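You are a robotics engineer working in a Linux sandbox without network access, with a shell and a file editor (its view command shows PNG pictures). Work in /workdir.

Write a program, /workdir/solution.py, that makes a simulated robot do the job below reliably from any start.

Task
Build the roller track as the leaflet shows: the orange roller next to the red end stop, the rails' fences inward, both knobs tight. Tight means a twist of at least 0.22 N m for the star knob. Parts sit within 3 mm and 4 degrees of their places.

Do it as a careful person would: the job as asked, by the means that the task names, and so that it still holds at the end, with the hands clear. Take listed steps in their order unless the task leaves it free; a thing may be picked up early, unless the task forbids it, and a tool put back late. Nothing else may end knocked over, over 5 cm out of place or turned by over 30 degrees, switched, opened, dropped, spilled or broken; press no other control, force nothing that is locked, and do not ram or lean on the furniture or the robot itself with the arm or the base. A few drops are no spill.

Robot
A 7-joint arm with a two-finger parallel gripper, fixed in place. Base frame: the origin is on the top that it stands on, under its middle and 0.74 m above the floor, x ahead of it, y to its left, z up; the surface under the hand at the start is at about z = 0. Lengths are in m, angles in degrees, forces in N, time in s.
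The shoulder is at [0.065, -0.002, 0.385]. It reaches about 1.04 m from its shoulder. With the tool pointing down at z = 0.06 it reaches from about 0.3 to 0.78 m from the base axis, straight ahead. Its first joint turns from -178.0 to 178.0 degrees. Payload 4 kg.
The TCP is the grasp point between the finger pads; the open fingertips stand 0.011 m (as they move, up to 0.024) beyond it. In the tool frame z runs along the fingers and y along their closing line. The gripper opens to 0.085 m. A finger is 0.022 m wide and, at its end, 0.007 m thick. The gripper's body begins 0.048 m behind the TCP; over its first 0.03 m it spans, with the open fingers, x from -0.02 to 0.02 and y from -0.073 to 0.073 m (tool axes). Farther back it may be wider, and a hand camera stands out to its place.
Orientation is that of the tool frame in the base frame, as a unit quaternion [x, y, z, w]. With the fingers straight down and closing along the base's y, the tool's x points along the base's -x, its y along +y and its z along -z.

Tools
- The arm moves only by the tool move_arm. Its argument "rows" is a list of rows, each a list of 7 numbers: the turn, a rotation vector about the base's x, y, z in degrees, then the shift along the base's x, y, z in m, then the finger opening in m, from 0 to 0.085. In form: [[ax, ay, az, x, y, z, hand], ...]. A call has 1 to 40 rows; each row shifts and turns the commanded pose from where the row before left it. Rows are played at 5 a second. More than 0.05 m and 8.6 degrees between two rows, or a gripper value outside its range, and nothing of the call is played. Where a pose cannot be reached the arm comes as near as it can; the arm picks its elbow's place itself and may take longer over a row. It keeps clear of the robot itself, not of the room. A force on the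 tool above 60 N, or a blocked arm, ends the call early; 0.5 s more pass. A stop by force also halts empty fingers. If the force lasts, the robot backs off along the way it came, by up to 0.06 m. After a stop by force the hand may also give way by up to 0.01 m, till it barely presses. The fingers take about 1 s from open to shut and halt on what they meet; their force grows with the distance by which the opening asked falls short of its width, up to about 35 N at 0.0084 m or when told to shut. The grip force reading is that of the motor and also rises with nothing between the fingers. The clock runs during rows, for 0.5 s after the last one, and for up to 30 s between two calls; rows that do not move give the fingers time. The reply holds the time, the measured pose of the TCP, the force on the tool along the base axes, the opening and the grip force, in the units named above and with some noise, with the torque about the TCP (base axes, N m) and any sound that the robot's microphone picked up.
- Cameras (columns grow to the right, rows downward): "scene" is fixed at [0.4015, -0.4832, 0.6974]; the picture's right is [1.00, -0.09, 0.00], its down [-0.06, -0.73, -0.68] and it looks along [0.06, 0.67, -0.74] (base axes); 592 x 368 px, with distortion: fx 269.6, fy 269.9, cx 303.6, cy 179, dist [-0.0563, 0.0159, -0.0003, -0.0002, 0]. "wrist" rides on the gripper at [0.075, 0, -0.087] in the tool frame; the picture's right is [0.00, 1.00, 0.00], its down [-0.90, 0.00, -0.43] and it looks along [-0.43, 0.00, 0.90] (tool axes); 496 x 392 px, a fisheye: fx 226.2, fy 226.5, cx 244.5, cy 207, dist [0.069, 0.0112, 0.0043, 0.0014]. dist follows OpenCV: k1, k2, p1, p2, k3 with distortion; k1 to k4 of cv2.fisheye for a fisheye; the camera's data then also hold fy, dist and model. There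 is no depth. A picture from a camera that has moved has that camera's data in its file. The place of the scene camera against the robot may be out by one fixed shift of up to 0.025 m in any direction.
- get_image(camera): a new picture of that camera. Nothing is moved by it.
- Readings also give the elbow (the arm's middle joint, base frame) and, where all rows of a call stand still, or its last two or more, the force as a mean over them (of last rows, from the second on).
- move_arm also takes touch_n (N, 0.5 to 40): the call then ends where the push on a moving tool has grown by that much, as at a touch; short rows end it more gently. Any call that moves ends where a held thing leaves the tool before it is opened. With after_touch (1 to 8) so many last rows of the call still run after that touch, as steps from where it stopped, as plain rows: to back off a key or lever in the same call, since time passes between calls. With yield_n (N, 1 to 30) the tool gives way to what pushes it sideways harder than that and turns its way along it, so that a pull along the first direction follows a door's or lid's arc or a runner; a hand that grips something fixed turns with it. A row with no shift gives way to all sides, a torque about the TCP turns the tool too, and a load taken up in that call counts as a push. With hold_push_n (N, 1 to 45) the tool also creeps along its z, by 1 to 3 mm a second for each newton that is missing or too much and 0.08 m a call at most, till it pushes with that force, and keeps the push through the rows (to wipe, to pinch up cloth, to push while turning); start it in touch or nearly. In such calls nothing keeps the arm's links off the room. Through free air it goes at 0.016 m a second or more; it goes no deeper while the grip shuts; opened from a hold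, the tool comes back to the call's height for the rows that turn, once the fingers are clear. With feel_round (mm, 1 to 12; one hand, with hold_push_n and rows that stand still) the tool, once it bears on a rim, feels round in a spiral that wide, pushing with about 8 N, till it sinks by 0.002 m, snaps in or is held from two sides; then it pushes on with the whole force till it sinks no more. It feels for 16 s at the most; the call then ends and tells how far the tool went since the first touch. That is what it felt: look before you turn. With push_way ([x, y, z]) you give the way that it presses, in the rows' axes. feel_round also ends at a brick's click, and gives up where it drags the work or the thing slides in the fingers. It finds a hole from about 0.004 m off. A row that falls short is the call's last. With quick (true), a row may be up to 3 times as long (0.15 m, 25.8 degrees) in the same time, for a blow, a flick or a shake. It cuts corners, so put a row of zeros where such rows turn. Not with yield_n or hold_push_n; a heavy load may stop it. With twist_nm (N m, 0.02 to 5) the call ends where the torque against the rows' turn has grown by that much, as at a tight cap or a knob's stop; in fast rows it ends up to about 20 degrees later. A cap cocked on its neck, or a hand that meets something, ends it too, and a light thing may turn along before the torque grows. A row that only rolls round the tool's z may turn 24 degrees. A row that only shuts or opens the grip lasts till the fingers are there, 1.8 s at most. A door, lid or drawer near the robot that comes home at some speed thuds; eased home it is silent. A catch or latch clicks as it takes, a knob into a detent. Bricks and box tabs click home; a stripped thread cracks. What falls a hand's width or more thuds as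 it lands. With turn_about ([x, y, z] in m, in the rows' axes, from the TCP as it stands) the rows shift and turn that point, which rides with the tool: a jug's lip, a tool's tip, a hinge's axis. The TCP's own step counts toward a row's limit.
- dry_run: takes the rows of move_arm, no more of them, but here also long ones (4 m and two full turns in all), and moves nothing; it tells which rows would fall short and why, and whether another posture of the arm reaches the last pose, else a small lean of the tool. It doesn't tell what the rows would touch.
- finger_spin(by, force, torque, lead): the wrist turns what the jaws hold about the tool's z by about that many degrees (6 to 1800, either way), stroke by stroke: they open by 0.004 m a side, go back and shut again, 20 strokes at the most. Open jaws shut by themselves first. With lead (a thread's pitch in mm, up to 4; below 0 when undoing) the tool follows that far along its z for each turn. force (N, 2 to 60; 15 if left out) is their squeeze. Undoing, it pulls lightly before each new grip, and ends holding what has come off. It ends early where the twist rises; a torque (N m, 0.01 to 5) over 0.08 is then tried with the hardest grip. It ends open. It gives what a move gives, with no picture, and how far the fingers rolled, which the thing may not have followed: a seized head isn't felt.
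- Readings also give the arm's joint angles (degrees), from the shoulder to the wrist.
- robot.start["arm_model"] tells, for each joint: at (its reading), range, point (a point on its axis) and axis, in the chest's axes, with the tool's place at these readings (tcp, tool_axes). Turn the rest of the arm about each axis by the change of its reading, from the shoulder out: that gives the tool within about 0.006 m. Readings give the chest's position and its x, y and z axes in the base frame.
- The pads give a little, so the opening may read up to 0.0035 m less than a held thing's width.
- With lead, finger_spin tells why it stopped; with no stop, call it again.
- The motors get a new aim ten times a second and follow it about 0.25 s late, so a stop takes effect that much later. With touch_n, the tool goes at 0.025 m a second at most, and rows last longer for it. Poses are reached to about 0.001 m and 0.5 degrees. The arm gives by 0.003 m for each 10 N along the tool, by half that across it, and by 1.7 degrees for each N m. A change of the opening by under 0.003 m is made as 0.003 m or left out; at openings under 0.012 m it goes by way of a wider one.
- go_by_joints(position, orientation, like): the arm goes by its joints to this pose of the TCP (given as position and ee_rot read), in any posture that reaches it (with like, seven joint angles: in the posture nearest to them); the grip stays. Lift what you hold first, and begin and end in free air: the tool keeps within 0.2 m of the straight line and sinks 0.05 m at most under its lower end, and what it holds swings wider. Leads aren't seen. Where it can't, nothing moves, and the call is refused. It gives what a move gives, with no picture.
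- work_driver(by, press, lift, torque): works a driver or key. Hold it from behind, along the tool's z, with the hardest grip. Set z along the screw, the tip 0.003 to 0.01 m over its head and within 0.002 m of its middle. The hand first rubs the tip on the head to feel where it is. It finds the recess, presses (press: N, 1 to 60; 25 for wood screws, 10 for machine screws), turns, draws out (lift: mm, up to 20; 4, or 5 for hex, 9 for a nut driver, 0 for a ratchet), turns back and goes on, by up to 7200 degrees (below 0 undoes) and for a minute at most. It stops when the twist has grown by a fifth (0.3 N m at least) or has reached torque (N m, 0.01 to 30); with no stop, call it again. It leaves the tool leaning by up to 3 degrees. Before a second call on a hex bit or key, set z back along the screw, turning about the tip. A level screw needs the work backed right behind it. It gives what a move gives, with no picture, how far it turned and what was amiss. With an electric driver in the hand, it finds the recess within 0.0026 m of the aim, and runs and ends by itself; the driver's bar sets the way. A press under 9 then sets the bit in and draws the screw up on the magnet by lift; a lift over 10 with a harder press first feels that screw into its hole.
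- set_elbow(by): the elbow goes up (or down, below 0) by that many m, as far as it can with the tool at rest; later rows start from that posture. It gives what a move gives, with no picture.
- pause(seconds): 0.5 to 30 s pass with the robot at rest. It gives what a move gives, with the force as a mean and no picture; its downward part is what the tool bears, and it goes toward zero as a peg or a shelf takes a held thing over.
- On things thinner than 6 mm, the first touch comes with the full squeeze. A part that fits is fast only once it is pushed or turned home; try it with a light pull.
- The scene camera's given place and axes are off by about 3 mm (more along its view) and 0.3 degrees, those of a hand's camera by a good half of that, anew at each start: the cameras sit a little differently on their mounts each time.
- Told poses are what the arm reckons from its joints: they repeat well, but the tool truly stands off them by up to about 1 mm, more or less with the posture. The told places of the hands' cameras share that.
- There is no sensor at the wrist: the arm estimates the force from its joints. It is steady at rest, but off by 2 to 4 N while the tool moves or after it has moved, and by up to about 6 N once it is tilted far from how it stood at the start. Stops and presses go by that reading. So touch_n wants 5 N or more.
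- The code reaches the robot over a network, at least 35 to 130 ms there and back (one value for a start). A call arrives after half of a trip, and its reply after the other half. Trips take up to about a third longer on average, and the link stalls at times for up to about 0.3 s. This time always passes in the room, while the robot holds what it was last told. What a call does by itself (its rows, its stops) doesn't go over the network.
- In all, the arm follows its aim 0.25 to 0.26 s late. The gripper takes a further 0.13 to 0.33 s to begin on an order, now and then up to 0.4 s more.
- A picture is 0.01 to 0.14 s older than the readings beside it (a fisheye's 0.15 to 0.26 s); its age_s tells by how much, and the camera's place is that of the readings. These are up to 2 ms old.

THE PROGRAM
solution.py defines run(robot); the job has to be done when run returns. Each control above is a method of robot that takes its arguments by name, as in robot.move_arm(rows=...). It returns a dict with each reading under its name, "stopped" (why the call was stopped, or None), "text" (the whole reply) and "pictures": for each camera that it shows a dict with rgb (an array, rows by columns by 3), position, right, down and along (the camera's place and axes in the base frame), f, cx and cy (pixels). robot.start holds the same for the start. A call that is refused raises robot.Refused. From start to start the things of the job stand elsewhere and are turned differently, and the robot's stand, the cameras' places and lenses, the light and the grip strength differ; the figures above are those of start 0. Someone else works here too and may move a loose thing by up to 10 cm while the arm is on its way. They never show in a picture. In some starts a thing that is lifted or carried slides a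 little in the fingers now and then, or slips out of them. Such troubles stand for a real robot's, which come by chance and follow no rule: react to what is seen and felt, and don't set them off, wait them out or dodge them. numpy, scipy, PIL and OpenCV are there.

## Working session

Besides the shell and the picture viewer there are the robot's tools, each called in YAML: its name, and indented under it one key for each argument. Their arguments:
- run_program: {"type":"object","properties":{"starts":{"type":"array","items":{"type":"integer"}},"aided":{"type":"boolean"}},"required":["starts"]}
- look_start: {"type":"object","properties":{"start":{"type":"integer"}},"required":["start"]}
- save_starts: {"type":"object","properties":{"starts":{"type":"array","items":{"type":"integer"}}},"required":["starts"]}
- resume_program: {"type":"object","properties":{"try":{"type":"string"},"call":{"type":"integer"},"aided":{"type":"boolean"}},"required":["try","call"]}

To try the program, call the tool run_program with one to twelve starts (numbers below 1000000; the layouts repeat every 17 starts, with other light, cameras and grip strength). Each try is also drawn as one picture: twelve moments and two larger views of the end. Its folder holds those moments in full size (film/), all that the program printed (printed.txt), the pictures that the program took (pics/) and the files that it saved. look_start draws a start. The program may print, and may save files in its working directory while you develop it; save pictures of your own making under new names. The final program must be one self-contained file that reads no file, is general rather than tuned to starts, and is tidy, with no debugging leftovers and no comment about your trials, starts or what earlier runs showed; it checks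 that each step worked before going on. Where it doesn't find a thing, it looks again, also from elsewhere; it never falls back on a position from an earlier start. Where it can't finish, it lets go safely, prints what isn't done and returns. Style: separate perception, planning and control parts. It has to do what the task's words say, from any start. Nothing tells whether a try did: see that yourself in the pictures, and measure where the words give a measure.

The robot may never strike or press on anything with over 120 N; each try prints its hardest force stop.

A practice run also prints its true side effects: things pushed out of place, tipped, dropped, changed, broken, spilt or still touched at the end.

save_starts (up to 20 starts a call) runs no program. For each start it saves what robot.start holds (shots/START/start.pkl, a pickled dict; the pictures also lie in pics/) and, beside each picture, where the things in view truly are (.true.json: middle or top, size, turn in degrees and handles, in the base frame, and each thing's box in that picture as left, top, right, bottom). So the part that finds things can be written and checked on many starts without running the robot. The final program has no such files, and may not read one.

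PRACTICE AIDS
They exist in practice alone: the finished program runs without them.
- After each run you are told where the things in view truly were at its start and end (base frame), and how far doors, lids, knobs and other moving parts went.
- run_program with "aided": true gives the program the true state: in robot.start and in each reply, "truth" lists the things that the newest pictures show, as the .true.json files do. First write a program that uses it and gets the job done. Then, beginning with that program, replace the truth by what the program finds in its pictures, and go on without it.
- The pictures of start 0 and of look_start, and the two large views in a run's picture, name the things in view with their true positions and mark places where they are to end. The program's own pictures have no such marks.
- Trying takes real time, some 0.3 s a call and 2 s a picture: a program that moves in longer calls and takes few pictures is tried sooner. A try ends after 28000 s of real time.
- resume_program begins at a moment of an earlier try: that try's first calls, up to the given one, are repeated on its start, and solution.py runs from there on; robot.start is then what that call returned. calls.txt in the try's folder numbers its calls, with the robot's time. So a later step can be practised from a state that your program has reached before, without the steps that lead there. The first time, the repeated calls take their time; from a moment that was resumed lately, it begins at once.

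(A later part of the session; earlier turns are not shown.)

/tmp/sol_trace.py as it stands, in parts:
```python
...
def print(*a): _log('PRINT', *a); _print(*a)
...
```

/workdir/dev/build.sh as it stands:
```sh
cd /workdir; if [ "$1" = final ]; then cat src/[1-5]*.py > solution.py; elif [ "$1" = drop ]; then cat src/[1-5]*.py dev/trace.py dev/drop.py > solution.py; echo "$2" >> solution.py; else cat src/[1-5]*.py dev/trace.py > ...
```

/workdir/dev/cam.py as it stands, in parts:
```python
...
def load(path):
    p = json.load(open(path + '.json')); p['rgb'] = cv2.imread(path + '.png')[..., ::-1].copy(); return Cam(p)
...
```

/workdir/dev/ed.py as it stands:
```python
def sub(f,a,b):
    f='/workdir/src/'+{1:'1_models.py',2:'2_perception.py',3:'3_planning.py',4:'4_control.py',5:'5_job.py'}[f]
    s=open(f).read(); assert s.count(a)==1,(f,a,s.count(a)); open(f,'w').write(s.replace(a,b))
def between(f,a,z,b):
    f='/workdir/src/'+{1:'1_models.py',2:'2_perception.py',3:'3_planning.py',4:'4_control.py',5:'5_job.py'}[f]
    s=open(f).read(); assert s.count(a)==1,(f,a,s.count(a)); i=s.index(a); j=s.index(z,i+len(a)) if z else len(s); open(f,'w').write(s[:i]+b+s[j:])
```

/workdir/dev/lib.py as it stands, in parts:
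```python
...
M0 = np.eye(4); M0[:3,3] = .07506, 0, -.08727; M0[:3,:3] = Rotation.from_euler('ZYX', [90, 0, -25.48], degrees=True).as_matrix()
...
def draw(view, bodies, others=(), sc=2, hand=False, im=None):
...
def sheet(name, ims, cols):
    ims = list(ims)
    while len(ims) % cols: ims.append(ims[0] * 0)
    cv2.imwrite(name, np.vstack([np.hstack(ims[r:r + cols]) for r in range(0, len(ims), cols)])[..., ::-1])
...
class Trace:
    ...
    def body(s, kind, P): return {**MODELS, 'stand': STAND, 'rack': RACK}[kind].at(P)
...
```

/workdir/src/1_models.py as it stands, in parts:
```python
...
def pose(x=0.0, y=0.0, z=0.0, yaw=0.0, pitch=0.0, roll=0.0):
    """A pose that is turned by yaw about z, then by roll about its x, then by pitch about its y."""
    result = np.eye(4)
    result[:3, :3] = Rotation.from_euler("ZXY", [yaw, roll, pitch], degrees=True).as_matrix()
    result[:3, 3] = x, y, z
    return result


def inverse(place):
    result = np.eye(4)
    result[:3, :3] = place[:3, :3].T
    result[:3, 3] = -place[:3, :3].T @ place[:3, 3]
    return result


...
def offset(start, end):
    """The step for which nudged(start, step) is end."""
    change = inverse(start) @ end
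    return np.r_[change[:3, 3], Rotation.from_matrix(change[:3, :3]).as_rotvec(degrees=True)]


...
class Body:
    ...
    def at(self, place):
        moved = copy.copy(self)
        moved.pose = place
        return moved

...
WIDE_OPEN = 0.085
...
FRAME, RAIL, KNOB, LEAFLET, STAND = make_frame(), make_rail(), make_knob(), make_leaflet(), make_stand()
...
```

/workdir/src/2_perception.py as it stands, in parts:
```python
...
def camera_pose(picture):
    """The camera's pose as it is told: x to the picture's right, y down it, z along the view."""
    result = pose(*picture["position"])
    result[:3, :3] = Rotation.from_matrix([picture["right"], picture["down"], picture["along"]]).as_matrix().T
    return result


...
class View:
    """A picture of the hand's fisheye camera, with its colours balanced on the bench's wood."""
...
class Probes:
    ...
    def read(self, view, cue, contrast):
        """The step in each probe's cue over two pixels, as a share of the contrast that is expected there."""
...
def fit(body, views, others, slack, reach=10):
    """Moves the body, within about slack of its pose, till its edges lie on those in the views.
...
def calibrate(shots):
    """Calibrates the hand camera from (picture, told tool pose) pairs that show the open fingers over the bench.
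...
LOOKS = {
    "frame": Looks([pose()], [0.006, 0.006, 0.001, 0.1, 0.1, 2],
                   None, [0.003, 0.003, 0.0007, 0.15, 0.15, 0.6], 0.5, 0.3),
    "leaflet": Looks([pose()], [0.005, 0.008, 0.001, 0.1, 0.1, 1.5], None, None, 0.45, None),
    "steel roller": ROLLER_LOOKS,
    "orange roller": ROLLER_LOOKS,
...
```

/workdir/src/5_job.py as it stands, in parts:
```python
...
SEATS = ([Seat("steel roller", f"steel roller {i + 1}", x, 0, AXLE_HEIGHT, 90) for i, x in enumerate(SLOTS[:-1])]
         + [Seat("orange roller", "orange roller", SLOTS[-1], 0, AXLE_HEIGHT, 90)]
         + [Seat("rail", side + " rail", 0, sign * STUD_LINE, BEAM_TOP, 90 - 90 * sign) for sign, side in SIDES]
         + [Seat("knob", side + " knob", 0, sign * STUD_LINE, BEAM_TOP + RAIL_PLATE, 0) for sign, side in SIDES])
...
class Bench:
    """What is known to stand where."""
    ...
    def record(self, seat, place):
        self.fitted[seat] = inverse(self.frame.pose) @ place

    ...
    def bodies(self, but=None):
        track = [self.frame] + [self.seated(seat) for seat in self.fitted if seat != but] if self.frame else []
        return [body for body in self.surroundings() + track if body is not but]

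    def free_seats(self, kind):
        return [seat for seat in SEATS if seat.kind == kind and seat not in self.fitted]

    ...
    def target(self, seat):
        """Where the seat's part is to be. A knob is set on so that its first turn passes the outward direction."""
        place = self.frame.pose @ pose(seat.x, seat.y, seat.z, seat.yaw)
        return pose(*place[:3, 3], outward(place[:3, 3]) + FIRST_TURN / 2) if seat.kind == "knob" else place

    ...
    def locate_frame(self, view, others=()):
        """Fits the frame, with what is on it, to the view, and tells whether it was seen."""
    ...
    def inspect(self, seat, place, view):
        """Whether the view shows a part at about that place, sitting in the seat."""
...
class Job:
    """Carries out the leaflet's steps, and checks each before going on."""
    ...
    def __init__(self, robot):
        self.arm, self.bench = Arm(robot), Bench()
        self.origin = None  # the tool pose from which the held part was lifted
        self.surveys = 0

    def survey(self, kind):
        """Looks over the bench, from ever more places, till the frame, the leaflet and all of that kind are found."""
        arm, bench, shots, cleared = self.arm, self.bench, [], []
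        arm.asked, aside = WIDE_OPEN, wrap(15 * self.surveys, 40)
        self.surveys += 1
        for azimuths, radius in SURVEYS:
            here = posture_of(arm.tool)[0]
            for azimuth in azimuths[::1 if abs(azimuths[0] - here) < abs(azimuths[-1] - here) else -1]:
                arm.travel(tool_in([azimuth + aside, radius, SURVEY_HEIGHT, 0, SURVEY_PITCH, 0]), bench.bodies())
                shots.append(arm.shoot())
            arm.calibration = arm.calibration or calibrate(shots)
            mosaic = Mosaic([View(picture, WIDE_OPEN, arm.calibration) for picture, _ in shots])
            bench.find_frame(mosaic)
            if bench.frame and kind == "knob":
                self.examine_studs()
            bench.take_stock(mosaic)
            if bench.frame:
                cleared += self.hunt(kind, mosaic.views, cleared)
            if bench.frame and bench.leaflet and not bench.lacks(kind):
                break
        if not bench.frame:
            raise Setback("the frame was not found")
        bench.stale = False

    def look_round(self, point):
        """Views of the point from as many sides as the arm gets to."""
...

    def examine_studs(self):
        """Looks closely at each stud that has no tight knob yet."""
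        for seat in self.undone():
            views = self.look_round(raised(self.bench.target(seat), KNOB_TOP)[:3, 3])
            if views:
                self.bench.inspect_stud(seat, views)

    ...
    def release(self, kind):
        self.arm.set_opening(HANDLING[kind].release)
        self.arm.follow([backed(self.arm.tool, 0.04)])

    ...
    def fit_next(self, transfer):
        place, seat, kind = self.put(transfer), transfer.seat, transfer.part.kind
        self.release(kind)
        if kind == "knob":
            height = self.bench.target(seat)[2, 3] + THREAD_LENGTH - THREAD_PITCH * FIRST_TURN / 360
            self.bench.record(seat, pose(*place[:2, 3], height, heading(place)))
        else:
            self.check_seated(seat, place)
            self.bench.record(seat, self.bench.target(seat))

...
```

run_program:
  starts: [293,296,298,299,300,302,305,306,309,312,318,321]

```text
start 293: the program ran to its end; ended at 2700 s after 1070 calls; force stops 0; side effects: none; picture: runs/044_start293/film.png
truly, at the start (base frame, m): steel roller middle [0.33, 0.737, 0.019], turned -90.0 degrees; steel roller middle [0.33, 0.513, 0.019], turned -90.0 degrees; steel roller middle [0.33, 0.625, 0.019], turned -90.0 degrees; steel roller middle [0.33, 0.569, 0.019], turned -90.0 degrees; brake roller middle [0.33, 0.681, 0.019], turned -90.0 degrees; guide rail middle [0.329, 0.087, 0.013], turned -8.0 degrees; guide rail middle [0.354, -0.044, 0.013], turned 15.0 degrees; star knob middle [0.151, -0.095, 0.02], turned -124.0 degrees; star knob middle [0.283, -0.14, 0.02], turned -111.0 degrees; leaflet middle [0.631, 0.32, 0.133], turned -105.0 degrees; track frame middle [0.33, 0.3, 0.039], turned -90.0 degrees
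truly, at the end (base frame, m): steel roller middle [0.329, 0.308, 0.038], turned -90.0 degrees; steel roller middle [0.33, 0.419, 0.038], turned -90.0 degrees; steel roller middle [0.33, 0.251, 0.038], turned -90.0 degrees; steel roller middle [0.33, 0.363, 0.038], turned -90.0 degrees; brake roller middle [0.33, 0.196, 0.038], turned -90.0 degrees; guide rail middle [0.384, 0.043, 0.013], turned -5.0 degrees; guide rail middle [0.231, 0.3, 0.059], turned 90.0 degrees; star knob middle [0.151, -0.095, 0.02], turned -124.0 degrees; star knob middle [0.283, -0.14, 0.02], turned -111.0 degrees; track frame middle [0.33, 0.3, 0.039], turned -90.0 degrees; leaflet middle [0.631, 0.32, 0.133], turned -105.0 degrees
Setback: the right rail is not to be seen in its seat
Setback: the rail is not where it was seen
Setback: the right rail does not go into its seat
Setback: the right rail does not go into its seat
Setback: the right rail does not go into its seat
Setback: the rail slipped out of the fingers
Setback: the rail does not sit in the fingers as it should
Setback: the rail does not sit in the fingers as it should
Setback: the rail does not sit in the fingers as it should
Not done: right rail not fitted, left rail not fitted, right knob not fitted, left knob not fitted

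start 296: the program ran to its end; ended at 580 s after 358 calls; force stops 0; side effects: none; picture: runs/044_start296/film.png
truly, at the start (base frame, m): steel roller middle [0.33, 0.537, 0.019], turned -90.0 degrees; steel roller middle [0.33, 0.313, 0.019], turned -90.0 degrees; steel roller middle [0.33, 0.425, 0.019], turned -90.0 degrees; steel roller middle [0.33, 0.369, 0.019], turned -90.0 degrees; brake roller middle [0.33, 0.481, 0.019], turned -90.0 degrees; guide rail middle [0.322, -0.114, 0.013], turned 7.0 degrees; guide rail middle [0.377, -0.223, 0.013], turned 17.0 degrees; star knob middle [0.189, -0.304, 0.02], turned -11.0 degrees; star knob middle [0.315, -0.33, 0.02], turned -94.0 degrees; leaflet middle [0.62, 0.179, 0.133], turned -79.0 degrees; track frame middle [0.33, 0.1, 0.039], turned -90.0 degrees
truly, at the end (base frame, m): steel roller middle [0.33, 0.109, 0.038], turned -90.0 degrees; steel roller middle [0.331, 0.22, 0.038], turned -90.0 degrees; steel roller middle [0.33, 0.053, 0.038], turned -90.0 degrees; steel roller middle [0.33, 0.165, 0.038], turned -90.0 degrees; brake roller middle [0.33, -0.003, 0.038], turned -90.0 degrees; guide rail middle [0.428, 0.1, 0.059], turned -90.0 degrees; guide rail middle [0.231, 0.1, 0.059], turned 90.0 degrees; star knob middle [0.433, 0.1, 0.068], turned 64.0 degrees; star knob middle [0.227, 0.1, 0.068], turned -43.0 degrees; track frame middle [0.33, 0.1, 0.039], turned -90.0 degrees; leaflet middle [0.62, 0.179, 0.133], turned -79.0 degrees
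The roller track is built.

start 298: the program ran to its end; ended at 555 s after 357 calls; force stops 0; side effects: none; picture: runs/044_start298/film.png
truly, at the start (base frame, m): steel roller middle [0.33, 0.587, 0.019], turned -90.0 degrees; steel roller middle [0.33, 0.363, 0.019], turned -90.0 degrees; steel roller middle [0.33, 0.475, 0.019], turned -90.0 degrees; steel roller middle [0.33, 0.419, 0.019], turned -90.0 degrees; brake roller middle [0.33, 0.531, 0.019], turned -90.0 degrees; guide rail middle [0.299, -0.07, 0.013], turned 10.0 degrees; guide rail middle [0.393, -0.187, 0.013], turned -14.0 degrees; star knob middle [0.153, -0.342, 0.02], turned 101.0 degrees; star knob middle [0.36, -0.35, 0.02], turned 175.0 degrees; leaflet middle [0.649, 0.141, 0.133], turned -82.0 degrees; track frame middle [0.33, 0.15, 0.039], turned -90.0 degrees
truly, at the end (base frame, m): steel roller middle [0.331, 0.158, 0.038], turned -90.0 degrees; steel roller middle [0.331, 0.27, 0.038], turned -90.0 degrees; steel roller middle [0.331, 0.101, 0.038], turned -90.0 degrees; steel roller middle [0.331, 0.213, 0.038], turned -90.0 degrees; brake roller middle [0.331, 0.047, 0.038], turned -90.0 degrees; guide rail middle [0.231, 0.149, 0.059], turned 90.0 degrees; guide rail middle [0.429, 0.15, 0.059], turned -90.0 degrees; star knob middle [0.433, 0.15, 0.068], turned -161.0 degrees; star knob middle [0.227, 0.15, 0.068], turned -80.0 degrees; track frame middle [0.33, 0.15, 0.039], turned -90.0 degrees; leaflet middle [0.649, 0.141, 0.133], turned -82.0 degrees
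The roller track is built.

start 299: the program ran to its end; ended at 561 s after 324 calls; force stops 0; side effects: none; picture: runs/044_start299/film.png
truly, at the start (base frame, m): steel roller middle [0.33, 0.637, 0.019], turned -90.0 degrees; steel roller middle [0.33, 0.413, 0.019], turned -90.0 degrees; steel roller middle [0.33, 0.525, 0.019], turned -90.0 degrees; steel roller middle [0.33, 0.469, 0.019], turned -90.0 degrees; brake roller middle [0.33, 0.581, 0.019], turned -90.0 degrees; guide rail middle [0.276, -0.036, 0.013], turned -1.0 degrees; guide rail middle [0.349, -0.099, 0.013], turned -2.0 degrees; star knob middle [0.282, -0.17, 0.02], turned -129.0 degrees; star knob middle [0.525, -0.213, 0.02], turned -48.0 degrees; track frame middle [0.33, 0.2, 0.039], turned -90.0 degrees; leaflet middle [0.628, 0.257, 0.133], turned -96.0 degrees
truly, at the end (base frame, m): steel roller middle [0.331, 0.209, 0.038], turned -90.0 degrees; steel roller middle [0.331, 0.32, 0.038], turned -90.0 degrees; steel roller middle [0.33, 0.152, 0.038], turned -90.0 degrees; steel roller middle [0.331, 0.264, 0.038], turned -90.0 degrees; brake roller middle [0.33, 0.097, 0.038], turned -90.0 degrees; guide rail middle [0.43, 0.2, 0.059], turned -90.0 degrees; guide rail middle [0.23, 0.2, 0.059], turned 90.0 degrees; star knob middle [0.227, 0.2, 0.068], turned -74.0 degrees; star knob middle [0.433, 0.2, 0.068], turned 29.0 degrees; track frame middle [0.33, 0.2, 0.039], turned -90.0 degrees; leaflet middle [0.628, 0.257, 0.133], turned -96.0 degrees
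The roller track is built.

start 300: the program ran to its end; ended at 570 s after 357 calls; force stops 0; side effects: none; picture: runs/044_start300/film.png
truly, at the start (base frame, m): steel roller middle [0.33, 0.537, 0.019], turned -90.0 degrees; steel roller middle [0.33, 0.313, 0.019], turned -90.0 degrees; steel roller middle [0.33, 0.425, 0.019], turned -90.0 degrees; steel roller middle [0.33, 0.369, 0.019], turned -90.0 degrees; brake roller middle [0.33, 0.481, 0.019], turned -90.0 degrees; guide rail middle [0.304, -0.129, 0.013], turned -179.0 degrees; guide rail middle [0.415, -0.206, 0.013], turned -6.0 degrees; star knob middle [0.203, -0.228, 0.02], turned 177.0 degrees; star knob middle [0.306, -0.354, 0.02], turned 79.0 degrees
truly, at the end (base frame, m): steel roller middle [0.33, 0.108, 0.038], turned -90.0 degrees; steel roller middle [0.33, 0.22, 0.038], turned -90.0 degrees; steel roller middle [0.33, 0.052, 0.038], turned -90.0 degrees; steel roller middle [0.33, 0.165, 0.038], turned -90.0 degrees; brake roller middle [0.33, -0.003, 0.038], turned -90.0 degrees; guide rail middle [0.429, 0.1, 0.059], turned -90.0 degrees; guide rail middle [0.231, 0.101, 0.059], turned 90.0 degrees; star knob middle [0.433, 0.101, 0.068], turned -111.0 degrees; star knob middle [0.227, 0.1, 0.068], turned 144.0 degrees; track frame middle [0.33, 0.1, 0.039], turned -90.0 degrees; leaflet middle [0.634, 0.097, 0.133], turned -94.0 degrees
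The roller track is built.

start 302: the program ran to its end; ended at 530 s after 323 calls; force stops 0; side effects: none; picture: runs/044_start302/film.png
truly, at the start (base frame, m): steel roller middle [0.33, 0.637, 0.019], turned -90.0 degrees; steel roller middle [0.33, 0.413, 0.019], turned -90.0 degrees; steel roller middle [0.33, 0.525, 0.019], turned -90.0 degrees; steel roller middle [0.33, 0.469, 0.019], turned -90.0 degrees; brake roller middle [0.33, 0.581, 0.019], turned -90.0 degrees; guide rail middle [0.293, 0.003, 0.013], turned -3.0 degrees; guide rail middle [0.26, -0.116, 0.013], turned -13.0 degrees; star knob middle [0.249, -0.235, 0.02], turned 175.0 degrees; star knob middle [0.312, -0.22, 0.02], turned 110.0 degrees; track frame middle [0.33, 0.2, 0.039], turned -90.0 degrees; leaflet middle [0.581, 0.273, 0.133], turned -95.0 degrees
truly, at the end (base frame, m): steel roller middle [0.331, 0.207, 0.038], turned -90.0 degrees; steel roller middle [0.331, 0.32, 0.038], turned -90.0 degrees; steel roller middle [0.33, 0.151, 0.038], turned -90.0 degrees; steel roller middle [0.33, 0.263, 0.038], turned -90.0 degrees; brake roller middle [0.33, 0.097, 0.038], turned -90.0 degrees; guide rail middle [0.232, 0.201, 0.059], turned 90.0 degrees; guide rail middle [0.429, 0.2, 0.059], turned -90.0 degrees; star knob middle [0.433, 0.2, 0.068], turned -102.0 degrees; star knob middle [0.227, 0.2, 0.068], turned 159.0 degrees; leaflet middle [0.581, 0.273, 0.133], turned -95.0 degrees; track frame middle [0.33, 0.2, 0.039], turned -90.0 degrees
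The roller track is built.

start 305: the program ran to its end; ended at 548 s after 355 calls; force stops 0; side effects: none; picture: runs/044_start305/film.png
truly, at the start (base frame, m): steel roller middle [0.33, 0.587, 0.019], turned -90.0 degrees; steel roller middle [0.33, 0.363, 0.019], turned -90.0 degrees; steel roller middle [0.33, 0.475, 0.019], turned -90.0 degrees; steel roller middle [0.33, 0.419, 0.019], turned -90.0 degrees; brake roller middle [0.33, 0.531, 0.019], turned -90.0 degrees; guide rail middle [0.275, -0.077, 0.013], turned -175.0 degrees; guide rail middle [0.32, -0.148, 0.013], turned -3.0 degrees; star knob middle [0.231, -0.304, 0.02], turned 112.0 degrees; star knob middle [0.436, -0.244, 0.02], turned 29.0 degrees; track frame middle [0.33, 0.15, 0.039], turned -90.0 degrees
truly, at the end (base frame, m): steel roller middle [0.33, 0.102, 0.038], turned -90.0 degrees; steel roller middle [0.33, 0.269, 0.038], turned -90.0 degrees; steel roller middle [0.33, 0.157, 0.038], turned -90.0 degrees; steel roller middle [0.331, 0.213, 0.038], turned -90.0 degrees; brake roller middle [0.33, 0.047, 0.038], turned -90.0 degrees; guide rail middle [0.429, 0.15, 0.059], turned -90.0 degrees; guide rail middle [0.231, 0.151, 0.059], turned 90.0 degrees; star knob middle [0.227, 0.15, 0.068], turned -140.0 degrees; star knob middle [0.433, 0.15, 0.068], turned 80.0 degrees; track frame middle [0.33, 0.15, 0.039], turned -90.0 degrees; leaflet middle [0.626, 0.1, 0.133], turned -96.0 degrees
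The roller track is built.

start 306: the program ran to its end; ended at 538 s after 324 calls; force stops 0; side effects: none; picture: runs/044_start306/film.png
truly, at the start (base frame, m): steel roller middle [0.33, 0.637, 0.019], turned -90.0 degrees; steel roller middle [0.33, 0.413, 0.019], turned -90.0 degrees; steel roller middle [0.33, 0.525, 0.019], turned -90.0 degrees; steel roller middle [0.33, 0.469, 0.019], turned -90.0 degrees; brake roller middle [0.33, 0.581, 0.019], turned -90.0 degrees; guide rail middle [0.282, -0.014, 0.013], turned -3.0 degrees; guide rail middle [0.39, -0.123, 0.013], turned 0.0 degrees; star knob middle [0.414, -0.284, 0.02], turned 42.0 degrees; star knob middle [0.331, -0.224, 0.02], turned -117.0 degrees; track frame middle [0.33, 0.2, 0.039], turned -90.0 degrees; leaflet middle [0.636, 0.245, 0.133], turned -86.0 degrees
truly, at the end (base frame, m): steel roller middle [0.33, 0.209, 0.038], turned -90.0 degrees; steel roller middle [0.33, 0.321, 0.038], turned -90.0 degrees; steel roller middle [0.33, 0.151, 0.038], turned -90.0 degrees; steel roller middle [0.33, 0.264, 0.038], turned -90.0 degrees; brake roller middle [0.33, 0.097, 0.038], turned -90.0 degrees; guide rail middle [0.428, 0.2, 0.059], turned -90.0 degrees; guide rail middle [0.231, 0.201, 0.059], turned 90.0 degrees; star knob middle [0.227, 0.2, 0.068], turned 97.0 degrees; star knob middle [0.433, 0.2, 0.068], turned -44.0 degrees; track frame middle [0.33, 0.2, 0.039], turned -90.0 degrees; leaflet middle [0.636, 0.245, 0.133], turned -86.0 degrees
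The roller track is built.

start 309: the program ran to its end; ended at 554 s after 332 calls; force stops 0; side effects: none; picture: runs/044_start309/film.png
truly, at the start (base frame, m): steel roller middle [0.33, 0.637, 0.019], turned -90.0 degrees; steel roller middle [0.33, 0.413, 0.019], turned -90.0 degrees; steel roller middle [0.33, 0.525, 0.019], turned -90.0 degrees; steel roller middle [0.33, 0.469, 0.019], turned -90.0 degrees; brake roller middle [0.33, 0.581, 0.019], turned -90.0 degrees; guide rail middle [0.374, 0.005, 0.013], turned 3.0 degrees; guide rail middle [0.281, -0.093, 0.013], turned -8.0 degrees; star knob middle [0.145, -0.219, 0.02], turned -29.0 degrees; star knob middle [0.328, -0.179, 0.02], turned -169.0 degrees; track frame middle [0.33, 0.2, 0.039], turned -90.0 degrees; leaflet middle [0.623, 0.285, 0.133], turned -87.0 degrees
truly, at the end (base frame, m): steel roller middle [0.33, 0.207, 0.038], turned -90.0 degrees; steel roller middle [0.33, 0.321, 0.038], turned -90.0 degrees; steel roller middle [0.329, 0.151, 0.038], turned -90.0 degrees; steel roller middle [0.33, 0.263, 0.038], turned -90.0 degrees; brake roller middle [0.331, 0.096, 0.038], turned -90.0 degrees; guide rail middle [0.231, 0.201, 0.059], turned 90.0 degrees; guide rail middle [0.429, 0.2, 0.059], turned -90.0 degrees; star knob middle [0.227, 0.2, 0.068], turned 104.0 degrees; star knob middle [0.433, 0.2, 0.068], turned -98.0 degrees; track frame middle [0.33, 0.2, 0.039], turned -90.0 degrees; leaflet middle [0.623, 0.285, 0.133], turned -87.0 degrees
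The roller track is built.

start 312: the program ran to its end; ended at 573 s after 359 calls; force stops 0; side effects: none; picture: runs/044_start312/film.png
truly, at the start (base frame, m): steel roller middle [0.33, 0.337, 0.019], turned -90.0 degrees; steel roller middle [0.33, 0.113, 0.019], turned -90.0 degrees; steel roller middle [0.33, 0.225, 0.019], turned -90.0 degrees; steel roller middle [0.33, 0.169, 0.019], turned -90.0 degrees; brake roller middle [0.33, 0.281, 0.019], turned -90.0 degrees; guide rail middle [0.357, -0.313, 0.013], turned 9.0 degrees; guide rail middle [0.314, -0.392, 0.013], turned 0.0 degrees; star knob middle [0.215, -0.563, 0.02], turned -128.0 degrees; star knob middle [0.359, -0.48, 0.02], turned -173.0 degrees; leaflet middle [0.645, -0.202, 0.133], turned -86.0 degrees; track frame middle [0.33, -0.1, 0.039], turned -90.0 degrees
truly, at the end (base frame, m): steel roller middle [0.33, -0.148, 0.038], turned -90.0 degrees; steel roller middle [0.33, 0.02, 0.038], turned -90.0 degrees; steel roller middle [0.331, -0.091, 0.038], turned -90.0 degrees; steel roller middle [0.331, -0.036, 0.038], turned -90.0 degrees; brake roller middle [0.331, -0.203, 0.038], turned -90.0 degrees; guide rail middle [0.429, -0.099, 0.059], turned -90.0 degrees; guide rail middle [0.23, -0.101, 0.059], turned 90.0 degrees; star knob middle [0.227, -0.1, 0.068], turned -99.0 degrees; star knob middle [0.433, -0.1, 0.068], turned -142.0 degrees; track frame middle [0.33, -0.1, 0.039], turned -90.0 degrees; leaflet middle [0.645, -0.202, 0.133], turned -86.0 degrees
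The roller track is built.

start 318: the program ran to its end; ended at 583 s after 358 calls; force stops 0; side effects: none; picture: runs/044_start318/film.png
truly, at the start (base frame, m): steel roller middle [0.28, 0.587, 0.019], turned -90.0 degrees; steel roller middle [0.28, 0.363, 0.019], turned -90.0 degrees; steel roller middle [0.28, 0.475, 0.019], turned -90.0 degrees; steel roller middle [0.28, 0.419, 0.019], turned -90.0 degrees; brake roller middle [0.28, 0.531, 0.019], turned -90.0 degrees; guide rail middle [0.23, -0.099, 0.013], turned 1.0 degrees; guide rail middle [0.27, -0.165, 0.013], turned 3.0 degrees; star knob middle [0.229, -0.311, 0.02], turned 85.0 degrees; star knob middle [0.434, -0.236, 0.02], turned 19.0 degrees; track frame middle [0.28, 0.15, 0.039], turned -90.0 degrees
truly, at the end (base frame, m): steel roller middle [0.28, 0.159, 0.038], turned -90.0 degrees; steel roller middle [0.28, 0.27, 0.038], turned -90.0 degrees; steel roller middle [0.28, 0.103, 0.038], turned -90.0 degrees; steel roller middle [0.28, 0.215, 0.038], turned -90.0 degrees; brake roller middle [0.28, 0.047, 0.038], turned -90.0 degrees; guide rail middle [0.181, 0.15, 0.059], turned 90.0 degrees; guide rail middle [0.379, 0.151, 0.059], turned -90.0 degrees; star knob middle [0.177, 0.15, 0.068], turned 156.0 degrees; star knob middle [0.383, 0.15, 0.068], turned 74.0 degrees; track frame middle [0.28, 0.15, 0.039], turned -90.0 degrees; leaflet middle [0.566, 0.209, 0.133], turned -73.0 degrees
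The roller track is built.

start 321: the program ran to its end; ended at 734 s after 426 calls; force stops 0; side effects: none; picture: runs/044_start321/film.png
truly, at the start (base frame, m): steel roller middle [0.613, 0.146, 0.019], turned -135.0 degrees; steel roller middle [0.455, -0.012, 0.019], turned -135.0 degrees; steel roller middle [0.534, 0.067, 0.019], turned -135.0 degrees; steel roller middle [0.494, 0.028, 0.019], turned -135.0 degrees; brake roller middle [0.573, 0.107, 0.019], turned -135.0 degrees; guide rail middle [0.13, -0.305, 0.013], turned -43.0 degrees; guide rail middle [0.031, -0.32, 0.013], turned -55.0 degrees; star knob middle [-0.104, -0.353, 0.02], turned 168.0 degrees; star knob middle [0.095, -0.617, 0.02], turned -117.0 degrees
truly, at the end (base frame, m): steel roller middle [0.27, -0.197, 0.038], turned -135.0 degrees; steel roller middle [0.389, -0.078, 0.038], turned -135.0 degrees; steel roller middle [0.311, -0.156, 0.038], turned -135.0 degrees; steel roller middle [0.35, -0.117, 0.038], turned -135.0 degrees; brake roller middle [0.231, -0.235, 0.038], turned -135.0 degrees; guide rail middle [0.374, -0.232, 0.059], turned -135.0 degrees; guide rail middle [0.234, -0.092, 0.059], turned 45.0 degrees; star knob middle [0.231, -0.089, 0.068], turned -92.0 degrees; star knob middle [0.377, -0.235, 0.068], turned -100.0 degrees; track frame middle [0.304, -0.162, 0.039], turned -135.0 degrees; leaflet middle [0.453, -0.462, 0.133], turned -134.0 degrees
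Setback: the rail slipped out of the fingers
Setback: the knob is not where it was seen
The roller track is built.
```

```bash
cd /workdir; cat > dev/p6.py <<'E'
import sys,glob,json,os
for _f in sorted(glob.glob('/workdir/src/[1-5]*.py')): exec(compile(open(_f).read(), _f, 'exec'))
exec(open('/workdir/dev/lib.py').read().split("np.set_printoptions")[1].split('\n',1)[1].split("def refine_dims")[0])
np.set_printoptions(precision=2, suppress=True, linewidth=200)
def pic(f):
    j=json.load(open(f[:-3]+'json')); j['rgb']=cv2.imread(f)[...,::-1].copy(); return j
run='044_start293'
fs=sorted(glob.glob(f'/workdir/runs/{run}/pics/*_wrist.png'),key=lambda f:int(f.split('/')[-1].split('_')[0]))
m=calibrate([(p,camera_pose(p)@inverse(M0)) for p in map(pic,fs[1:6])])
if __name__=='__main__':
  out=[]
  for k,f in enumerate(fs):
    if k<26: continue
    j=json.load(open(f[:-3]+'json')); T=camera_pose(j)@inverse(M0)
    out.append('%d:'%k+('S' if T[2,3]>.3 else '(%d %d %d)'%tuple(T[:3,3]*1000)))
  print(' '.join(out[:130]))
  sheet('/workdir/m1.png',[cv2.resize(pic(f)['rgb'],None,fx=.8,fy=.8) for f in fs[26:34]],4)
E
python3 dev/p6.py
```

```text
26:(359 -61 135) 27:(357 -61 70) 28:(294 299 129) 29:(246 298 133) 30:(246 299 158) 31:(245 298 178) 32:S 33:S 34:S 35:S 36:S 37:(218 264 221) 38:(278 235 206) 39:(255 329 218) 40:(161 302 206) 41:(221 266 222) 42:(279 234 207) 43:(258 329 220) 44:(163 303 208) 45:(220 265 222) 46:(279 233 207) 47:(257 329 220) 48:(163 303 208) 49:S 50:S 51:S 52:S 53:S 54:(218 266 222) 55:(279 234 207) 56:(256 329 220) 57:(162 303 208) 58:S 59:S 60:S 61:S 62:S 63:(218 265 220) 64:(277 234 205) 65:(255 329 218) 66:(162 302 205) 67:(326 70 135) 68:(326 68 69) 69:S 70:S 71:S 72:S 73:S 74:(217 274 216) 75:(277 243 201) 76:(254 338 214) 77:(160 310 201) 78:S 79:S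 80:S 81:S 82:S 83:(212 264 214) 84:(272 233 199) 85:(248 328 212) 86:(154 301 200) 87:S 88:S 89:S 90:S 91:S 92:(214 264 213) 93:(275 233 199) 94:(251 328 211) 95:(158 301 199) 96:(213 262 214) 97:(273 230 200) 98:(250 325 213) 99:(156 299 200) 100:(379 27 134) 101:(378 25 70) 102:(293 300 129) 103:(294 299 129) 104:(292 299 129) 105:S 106:S 107:S 108:S 109:S 110:(239 262 208) 111:(277 251 199) 112:(251 345 210) 113:(158 316 198) 114:S 115:S 116:S 117:S 118:S 119:(243 265 211) 120:(278 252 200) 121:(254 347 212) 122:(160 318 200) 123:S 124:S 125:S 126:S 127:S 128:(213 265 213) 129:(274 235 198) 130:(250 329 211) 131:(158 302 198) 132:(380 25 134) 133:(380 25 70) 134:(293 299 130) 135:(293 299 130) 136:(293 299 129) 137:S 138:S 139:S 140:S 141:S 142:(216 264 213) 143:(277 233 198) 144:(256 328 212) 145:(160 303 199) 146:S 147:S 148:S 149:S 150:S 151:(239 263 212) 152:(275 251 200) 153:(250 346 213) 154:(157 316 201) 155:S
```

View /workdir/m1.png

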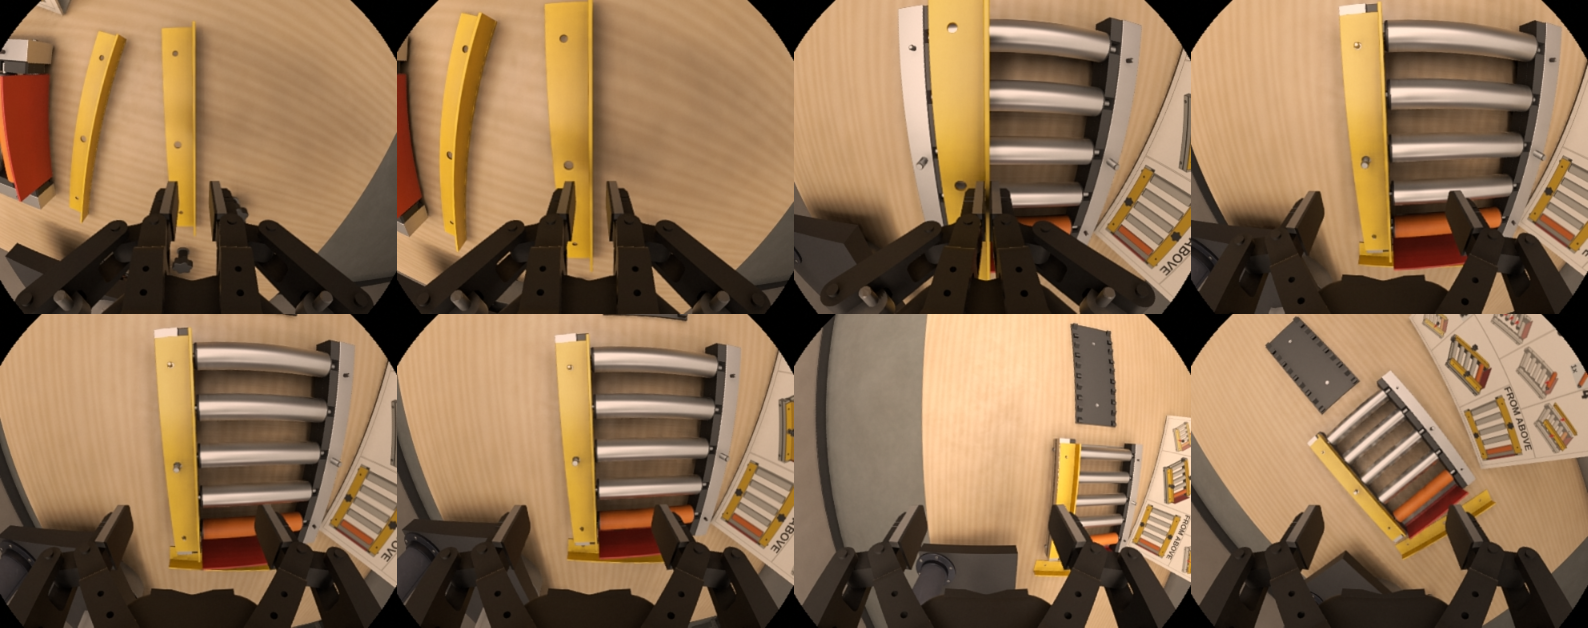

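View /workdir/runs/044_start293/film.png

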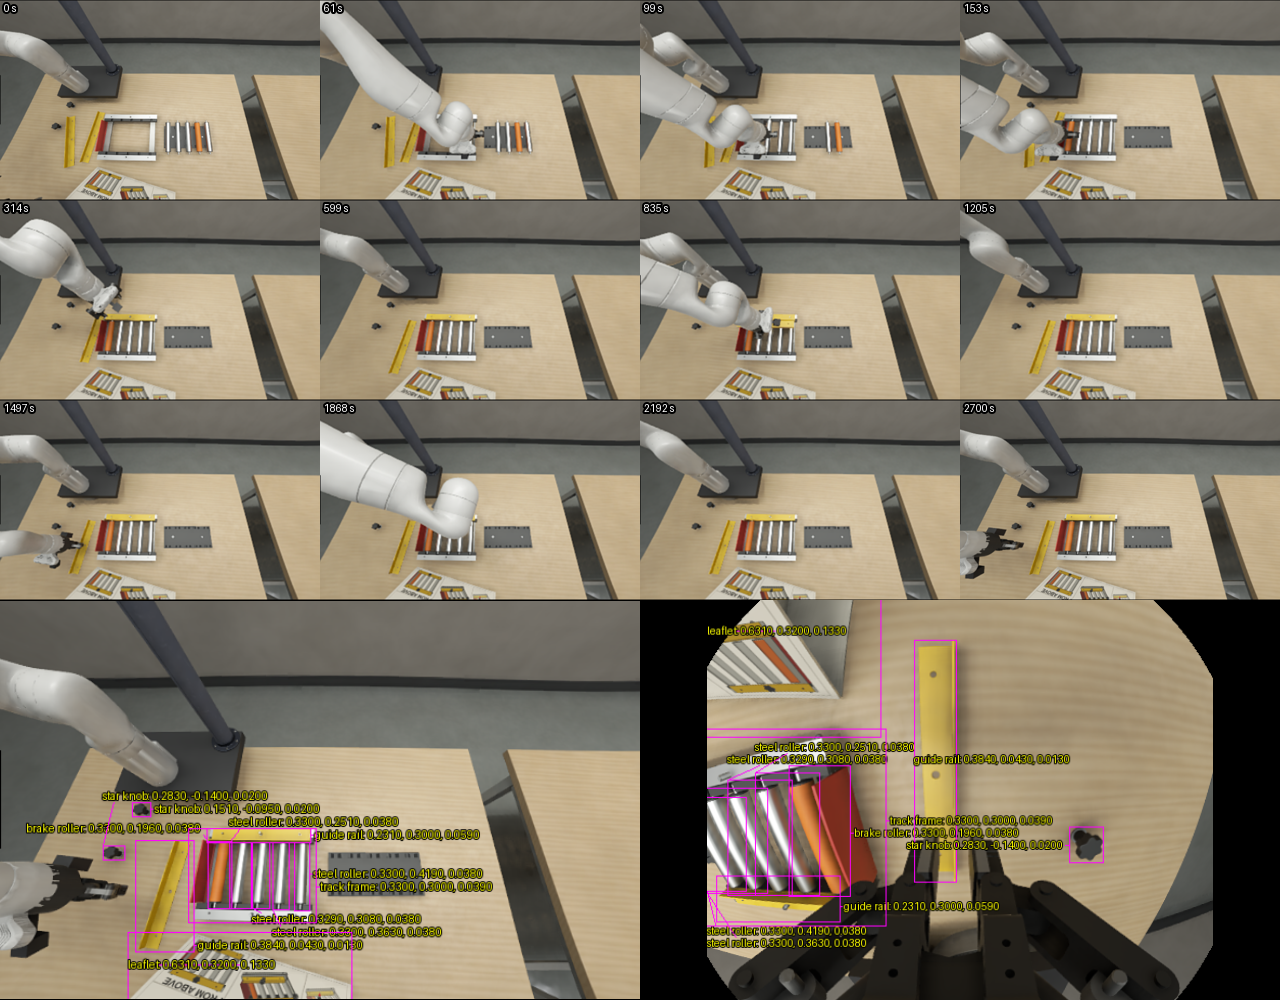

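```bash
cd /workdir; cat > dev/p7.py <<'E'
__name__='x'
exec(open('/workdir/dev/p6.py').read())
ims=[]; F=pose(0.33,0.3,0,-90); seat=SEATS[5]
for tint in (m.tint,0.77):
  for k in (29,30,31):
    p=pic(fs[k]); v=View(p,WIDE_OPEN,m._replace(tint=tint)); v.rgb=(np.clip(v.colours*.8,0,1)*255).astype(np.uint8)
    b=Bench(); b.frame=FRAME.at(F)
    for s in SEATS[:5]: b.fitted[s]=pose(s.x,s.y,s.z,s.yaw)
    part=RAIL.at(b.target(seat)); seen=b.locate_frame(v,[part]); f=fit(part,[v],b.bodies(),LOOKS['rail'].settled)
    print(round(tint,2),k,seen,mm(offset(F,b.frame.pose)),'rail',round(f.support,2),mm(offset(part.pose,f.body.pose)), b.inspect(seat,part.pose,v))
    if k==29: ims.append(draw(v,[f.body,b.frame],b.bodies()[2:],sc=2)[:,200:900])
sheet('/workdir/m1.png',ims,2)
E
python3 dev/p7.py
```

```text
0.56 29 True [ 0.67 -0.7  -0.35  0.    0.    0.14] rail 0.79 [-2.02  0.88  2.66  0.7  -0.16 -0.14] True
0.56 30 True [ 0.6  -0.76 -0.46  0.    0.    0.12] rail 0.82 [-1.98  1.17  1.72  0.98 -1.1  -0.22] True
0.56 31 True [ 0.74 -1.12  0.08  0.    0.    0.13] rail 0.71 [-2.29  1.09  2.37  0.95 -1.29 -0.27] False
0.77 29 True [ 0.67 -0.66 -0.39  0.    0.    0.12] rail 0.85 [-1.95  1.16  1.13  0.76 -0.83 -0.26] True
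0.77 30 True [ 0.58 -0.77 -0.44  0.    0.    0.12] rail 0.85 [-1.91  1.24  1.29  0.89 -0.98 -0.23] True
0.77 31 True [ 0.74 -1.13  0.1   0.    0.    0.12] rail 0.73 [-2.16  1.15  2.14  0.86 -0.95 -0.22] True
```

View /workdir/m1.png

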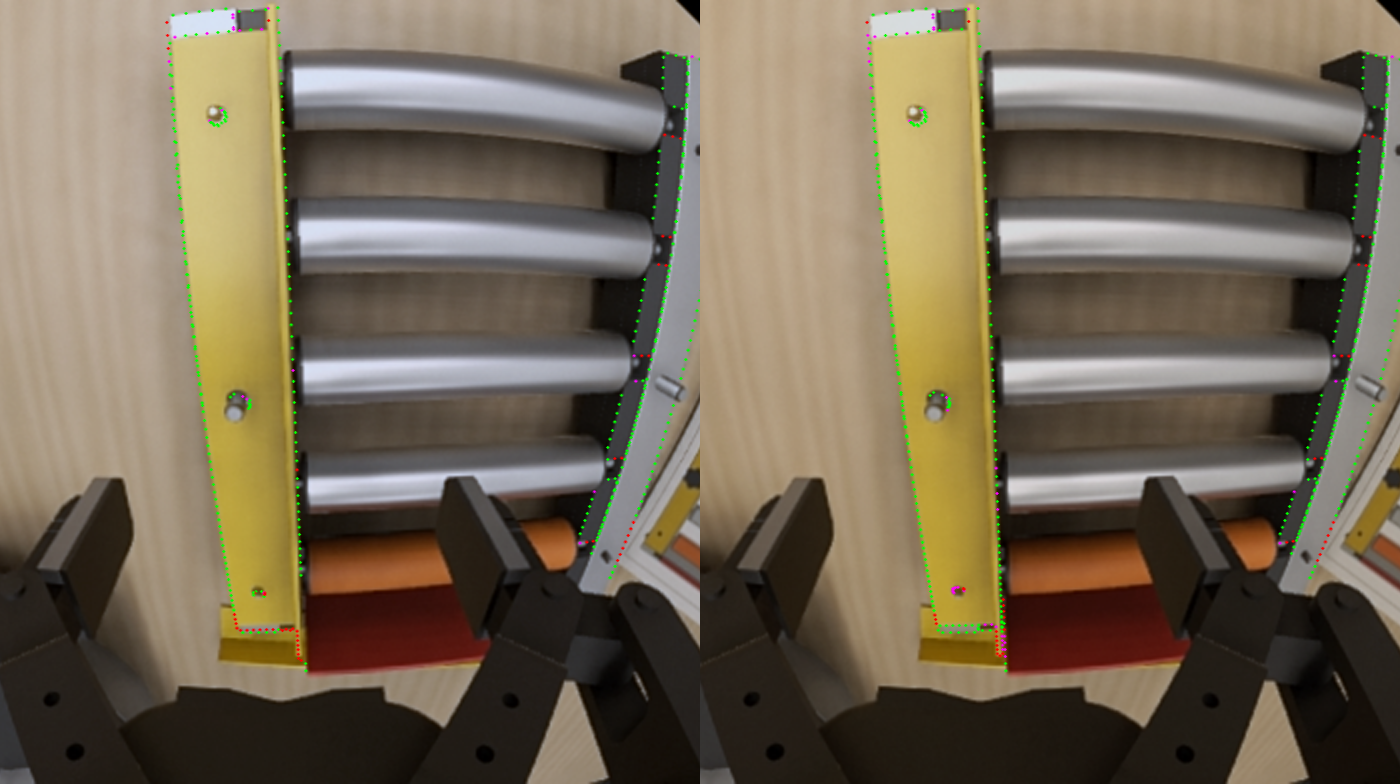

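```bash
cd /workdir; python3 - <<'E'
exec(open('/workdir/dev/ed.py').read())
sub(5,'''        self.surveys = 0

''','''        self.last_seat = None  # the seat in which a part was last let go
        self.surveys = 0

''')
sub(5,'''                self.examine_studs()
''','''                self.examine_studs()
            elif bench.frame and self.last_seat in bench.free_seats(kind):
                self.examine_seat(self.last_seat)
''')
sub(5,'''    def examine_studs(self):
''','''    def examine_seat(self, seat):
        """Looks from all round at a seat, and takes note if most of the views show that a part has settled in it."""
        bench = self.bench
        views = self.look_round(bench.target(seat)[:3, 3])
        if sum(bench.inspect(seat, bench.target(seat), view) for view in views) > len(views) / 2:
            bench.record(seat, bench.target(seat))

    def examine_studs(self):
''')
sub(5,'''        self.release(kind)
        if kind == "knob":
''','''        self.release(kind)
        self.last_seat = seat
        if kind == "knob":
''')
E
cat > dev/p8.py <<'E'
__name__='x'
exec(open('/workdir/dev/p6.py').read())
for first in (37,45,54,74,92,119):
    V=[View(pic(fs[k]),WIDE_OPEN,m) for k in range(first,first+4)]; row=[]
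    for seat in SEATS[5:7]:
        j=Job.__new__(Job); b=j.bench=Bench(); b.frame=FRAME.at(pose(0.33,0.3,0,-90)); j.look_round=lambda p:V
        for s in SEATS[:5]: b.fitted[s]=pose(s.x,s.y,s.z,s.yaw)
        row+=[seat.name,[int(b.inspect(seat,b.target(seat),v)) for v in V]]; j.examine_seat(seat); row+=[seat in b.fitted]
    print(first,*row)
E
timeout 60 python3 dev/p8.py
```

```text
37 right rail [1, 1, 1, 1] True left rail [0, 0, 0, 0] False
45 right rail [0, 1, 1, 1] True left rail [0, 0, 0, 0] False
54 right rail [1, 1, 1, 1] True left rail [0, 0, 0, 0] False
74 right rail [1, 1, 1, 1] True left rail [0, 0, 0, 0] False
92 right rail [1, 1, 1, 1] True left rail [0, 0, 0, 0] False
119 right rail [1, 1, 1, 1] True left rail [0, 0, 0, 0] False
```

```bash
cd /workdir; sh dev/build.sh final; awk 'length>120' solution.py | wc -l; mkdir -p old/src_045 && cp src/*.py old/src_045/ && cp solution.py old/final_045.py; diff old/final_044.py solution.py; python3 -c "import solution"; md5sum solution.py
```

```text
2018 solution.py
0
1766a1767
>         self.last_seat = None  # the seat in which a part was last let go
1783a1785,1786
>             elif bench.frame and self.last_seat in bench.free_seats(kind):
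>                 self.examine_seat(self.last_seat)
1801a1805,1811
>     def examine_seat(self, seat):
>         """Looks from all round at a seat, and takes note if most of the views show that a part has settled in it."""
>         bench = self.bench
>         views = self.look_round(bench.target(seat)[:3, 3])
>         if sum(bench.inspect(seat, bench.target(seat), view) for view in views) > len(views) / 2:
>             bench.record(seat, bench.target(seat))
> 
1934a1945
>         self.last_seat = seat
695b0304cfe1189d97e5280db3bad139  solution.py
```

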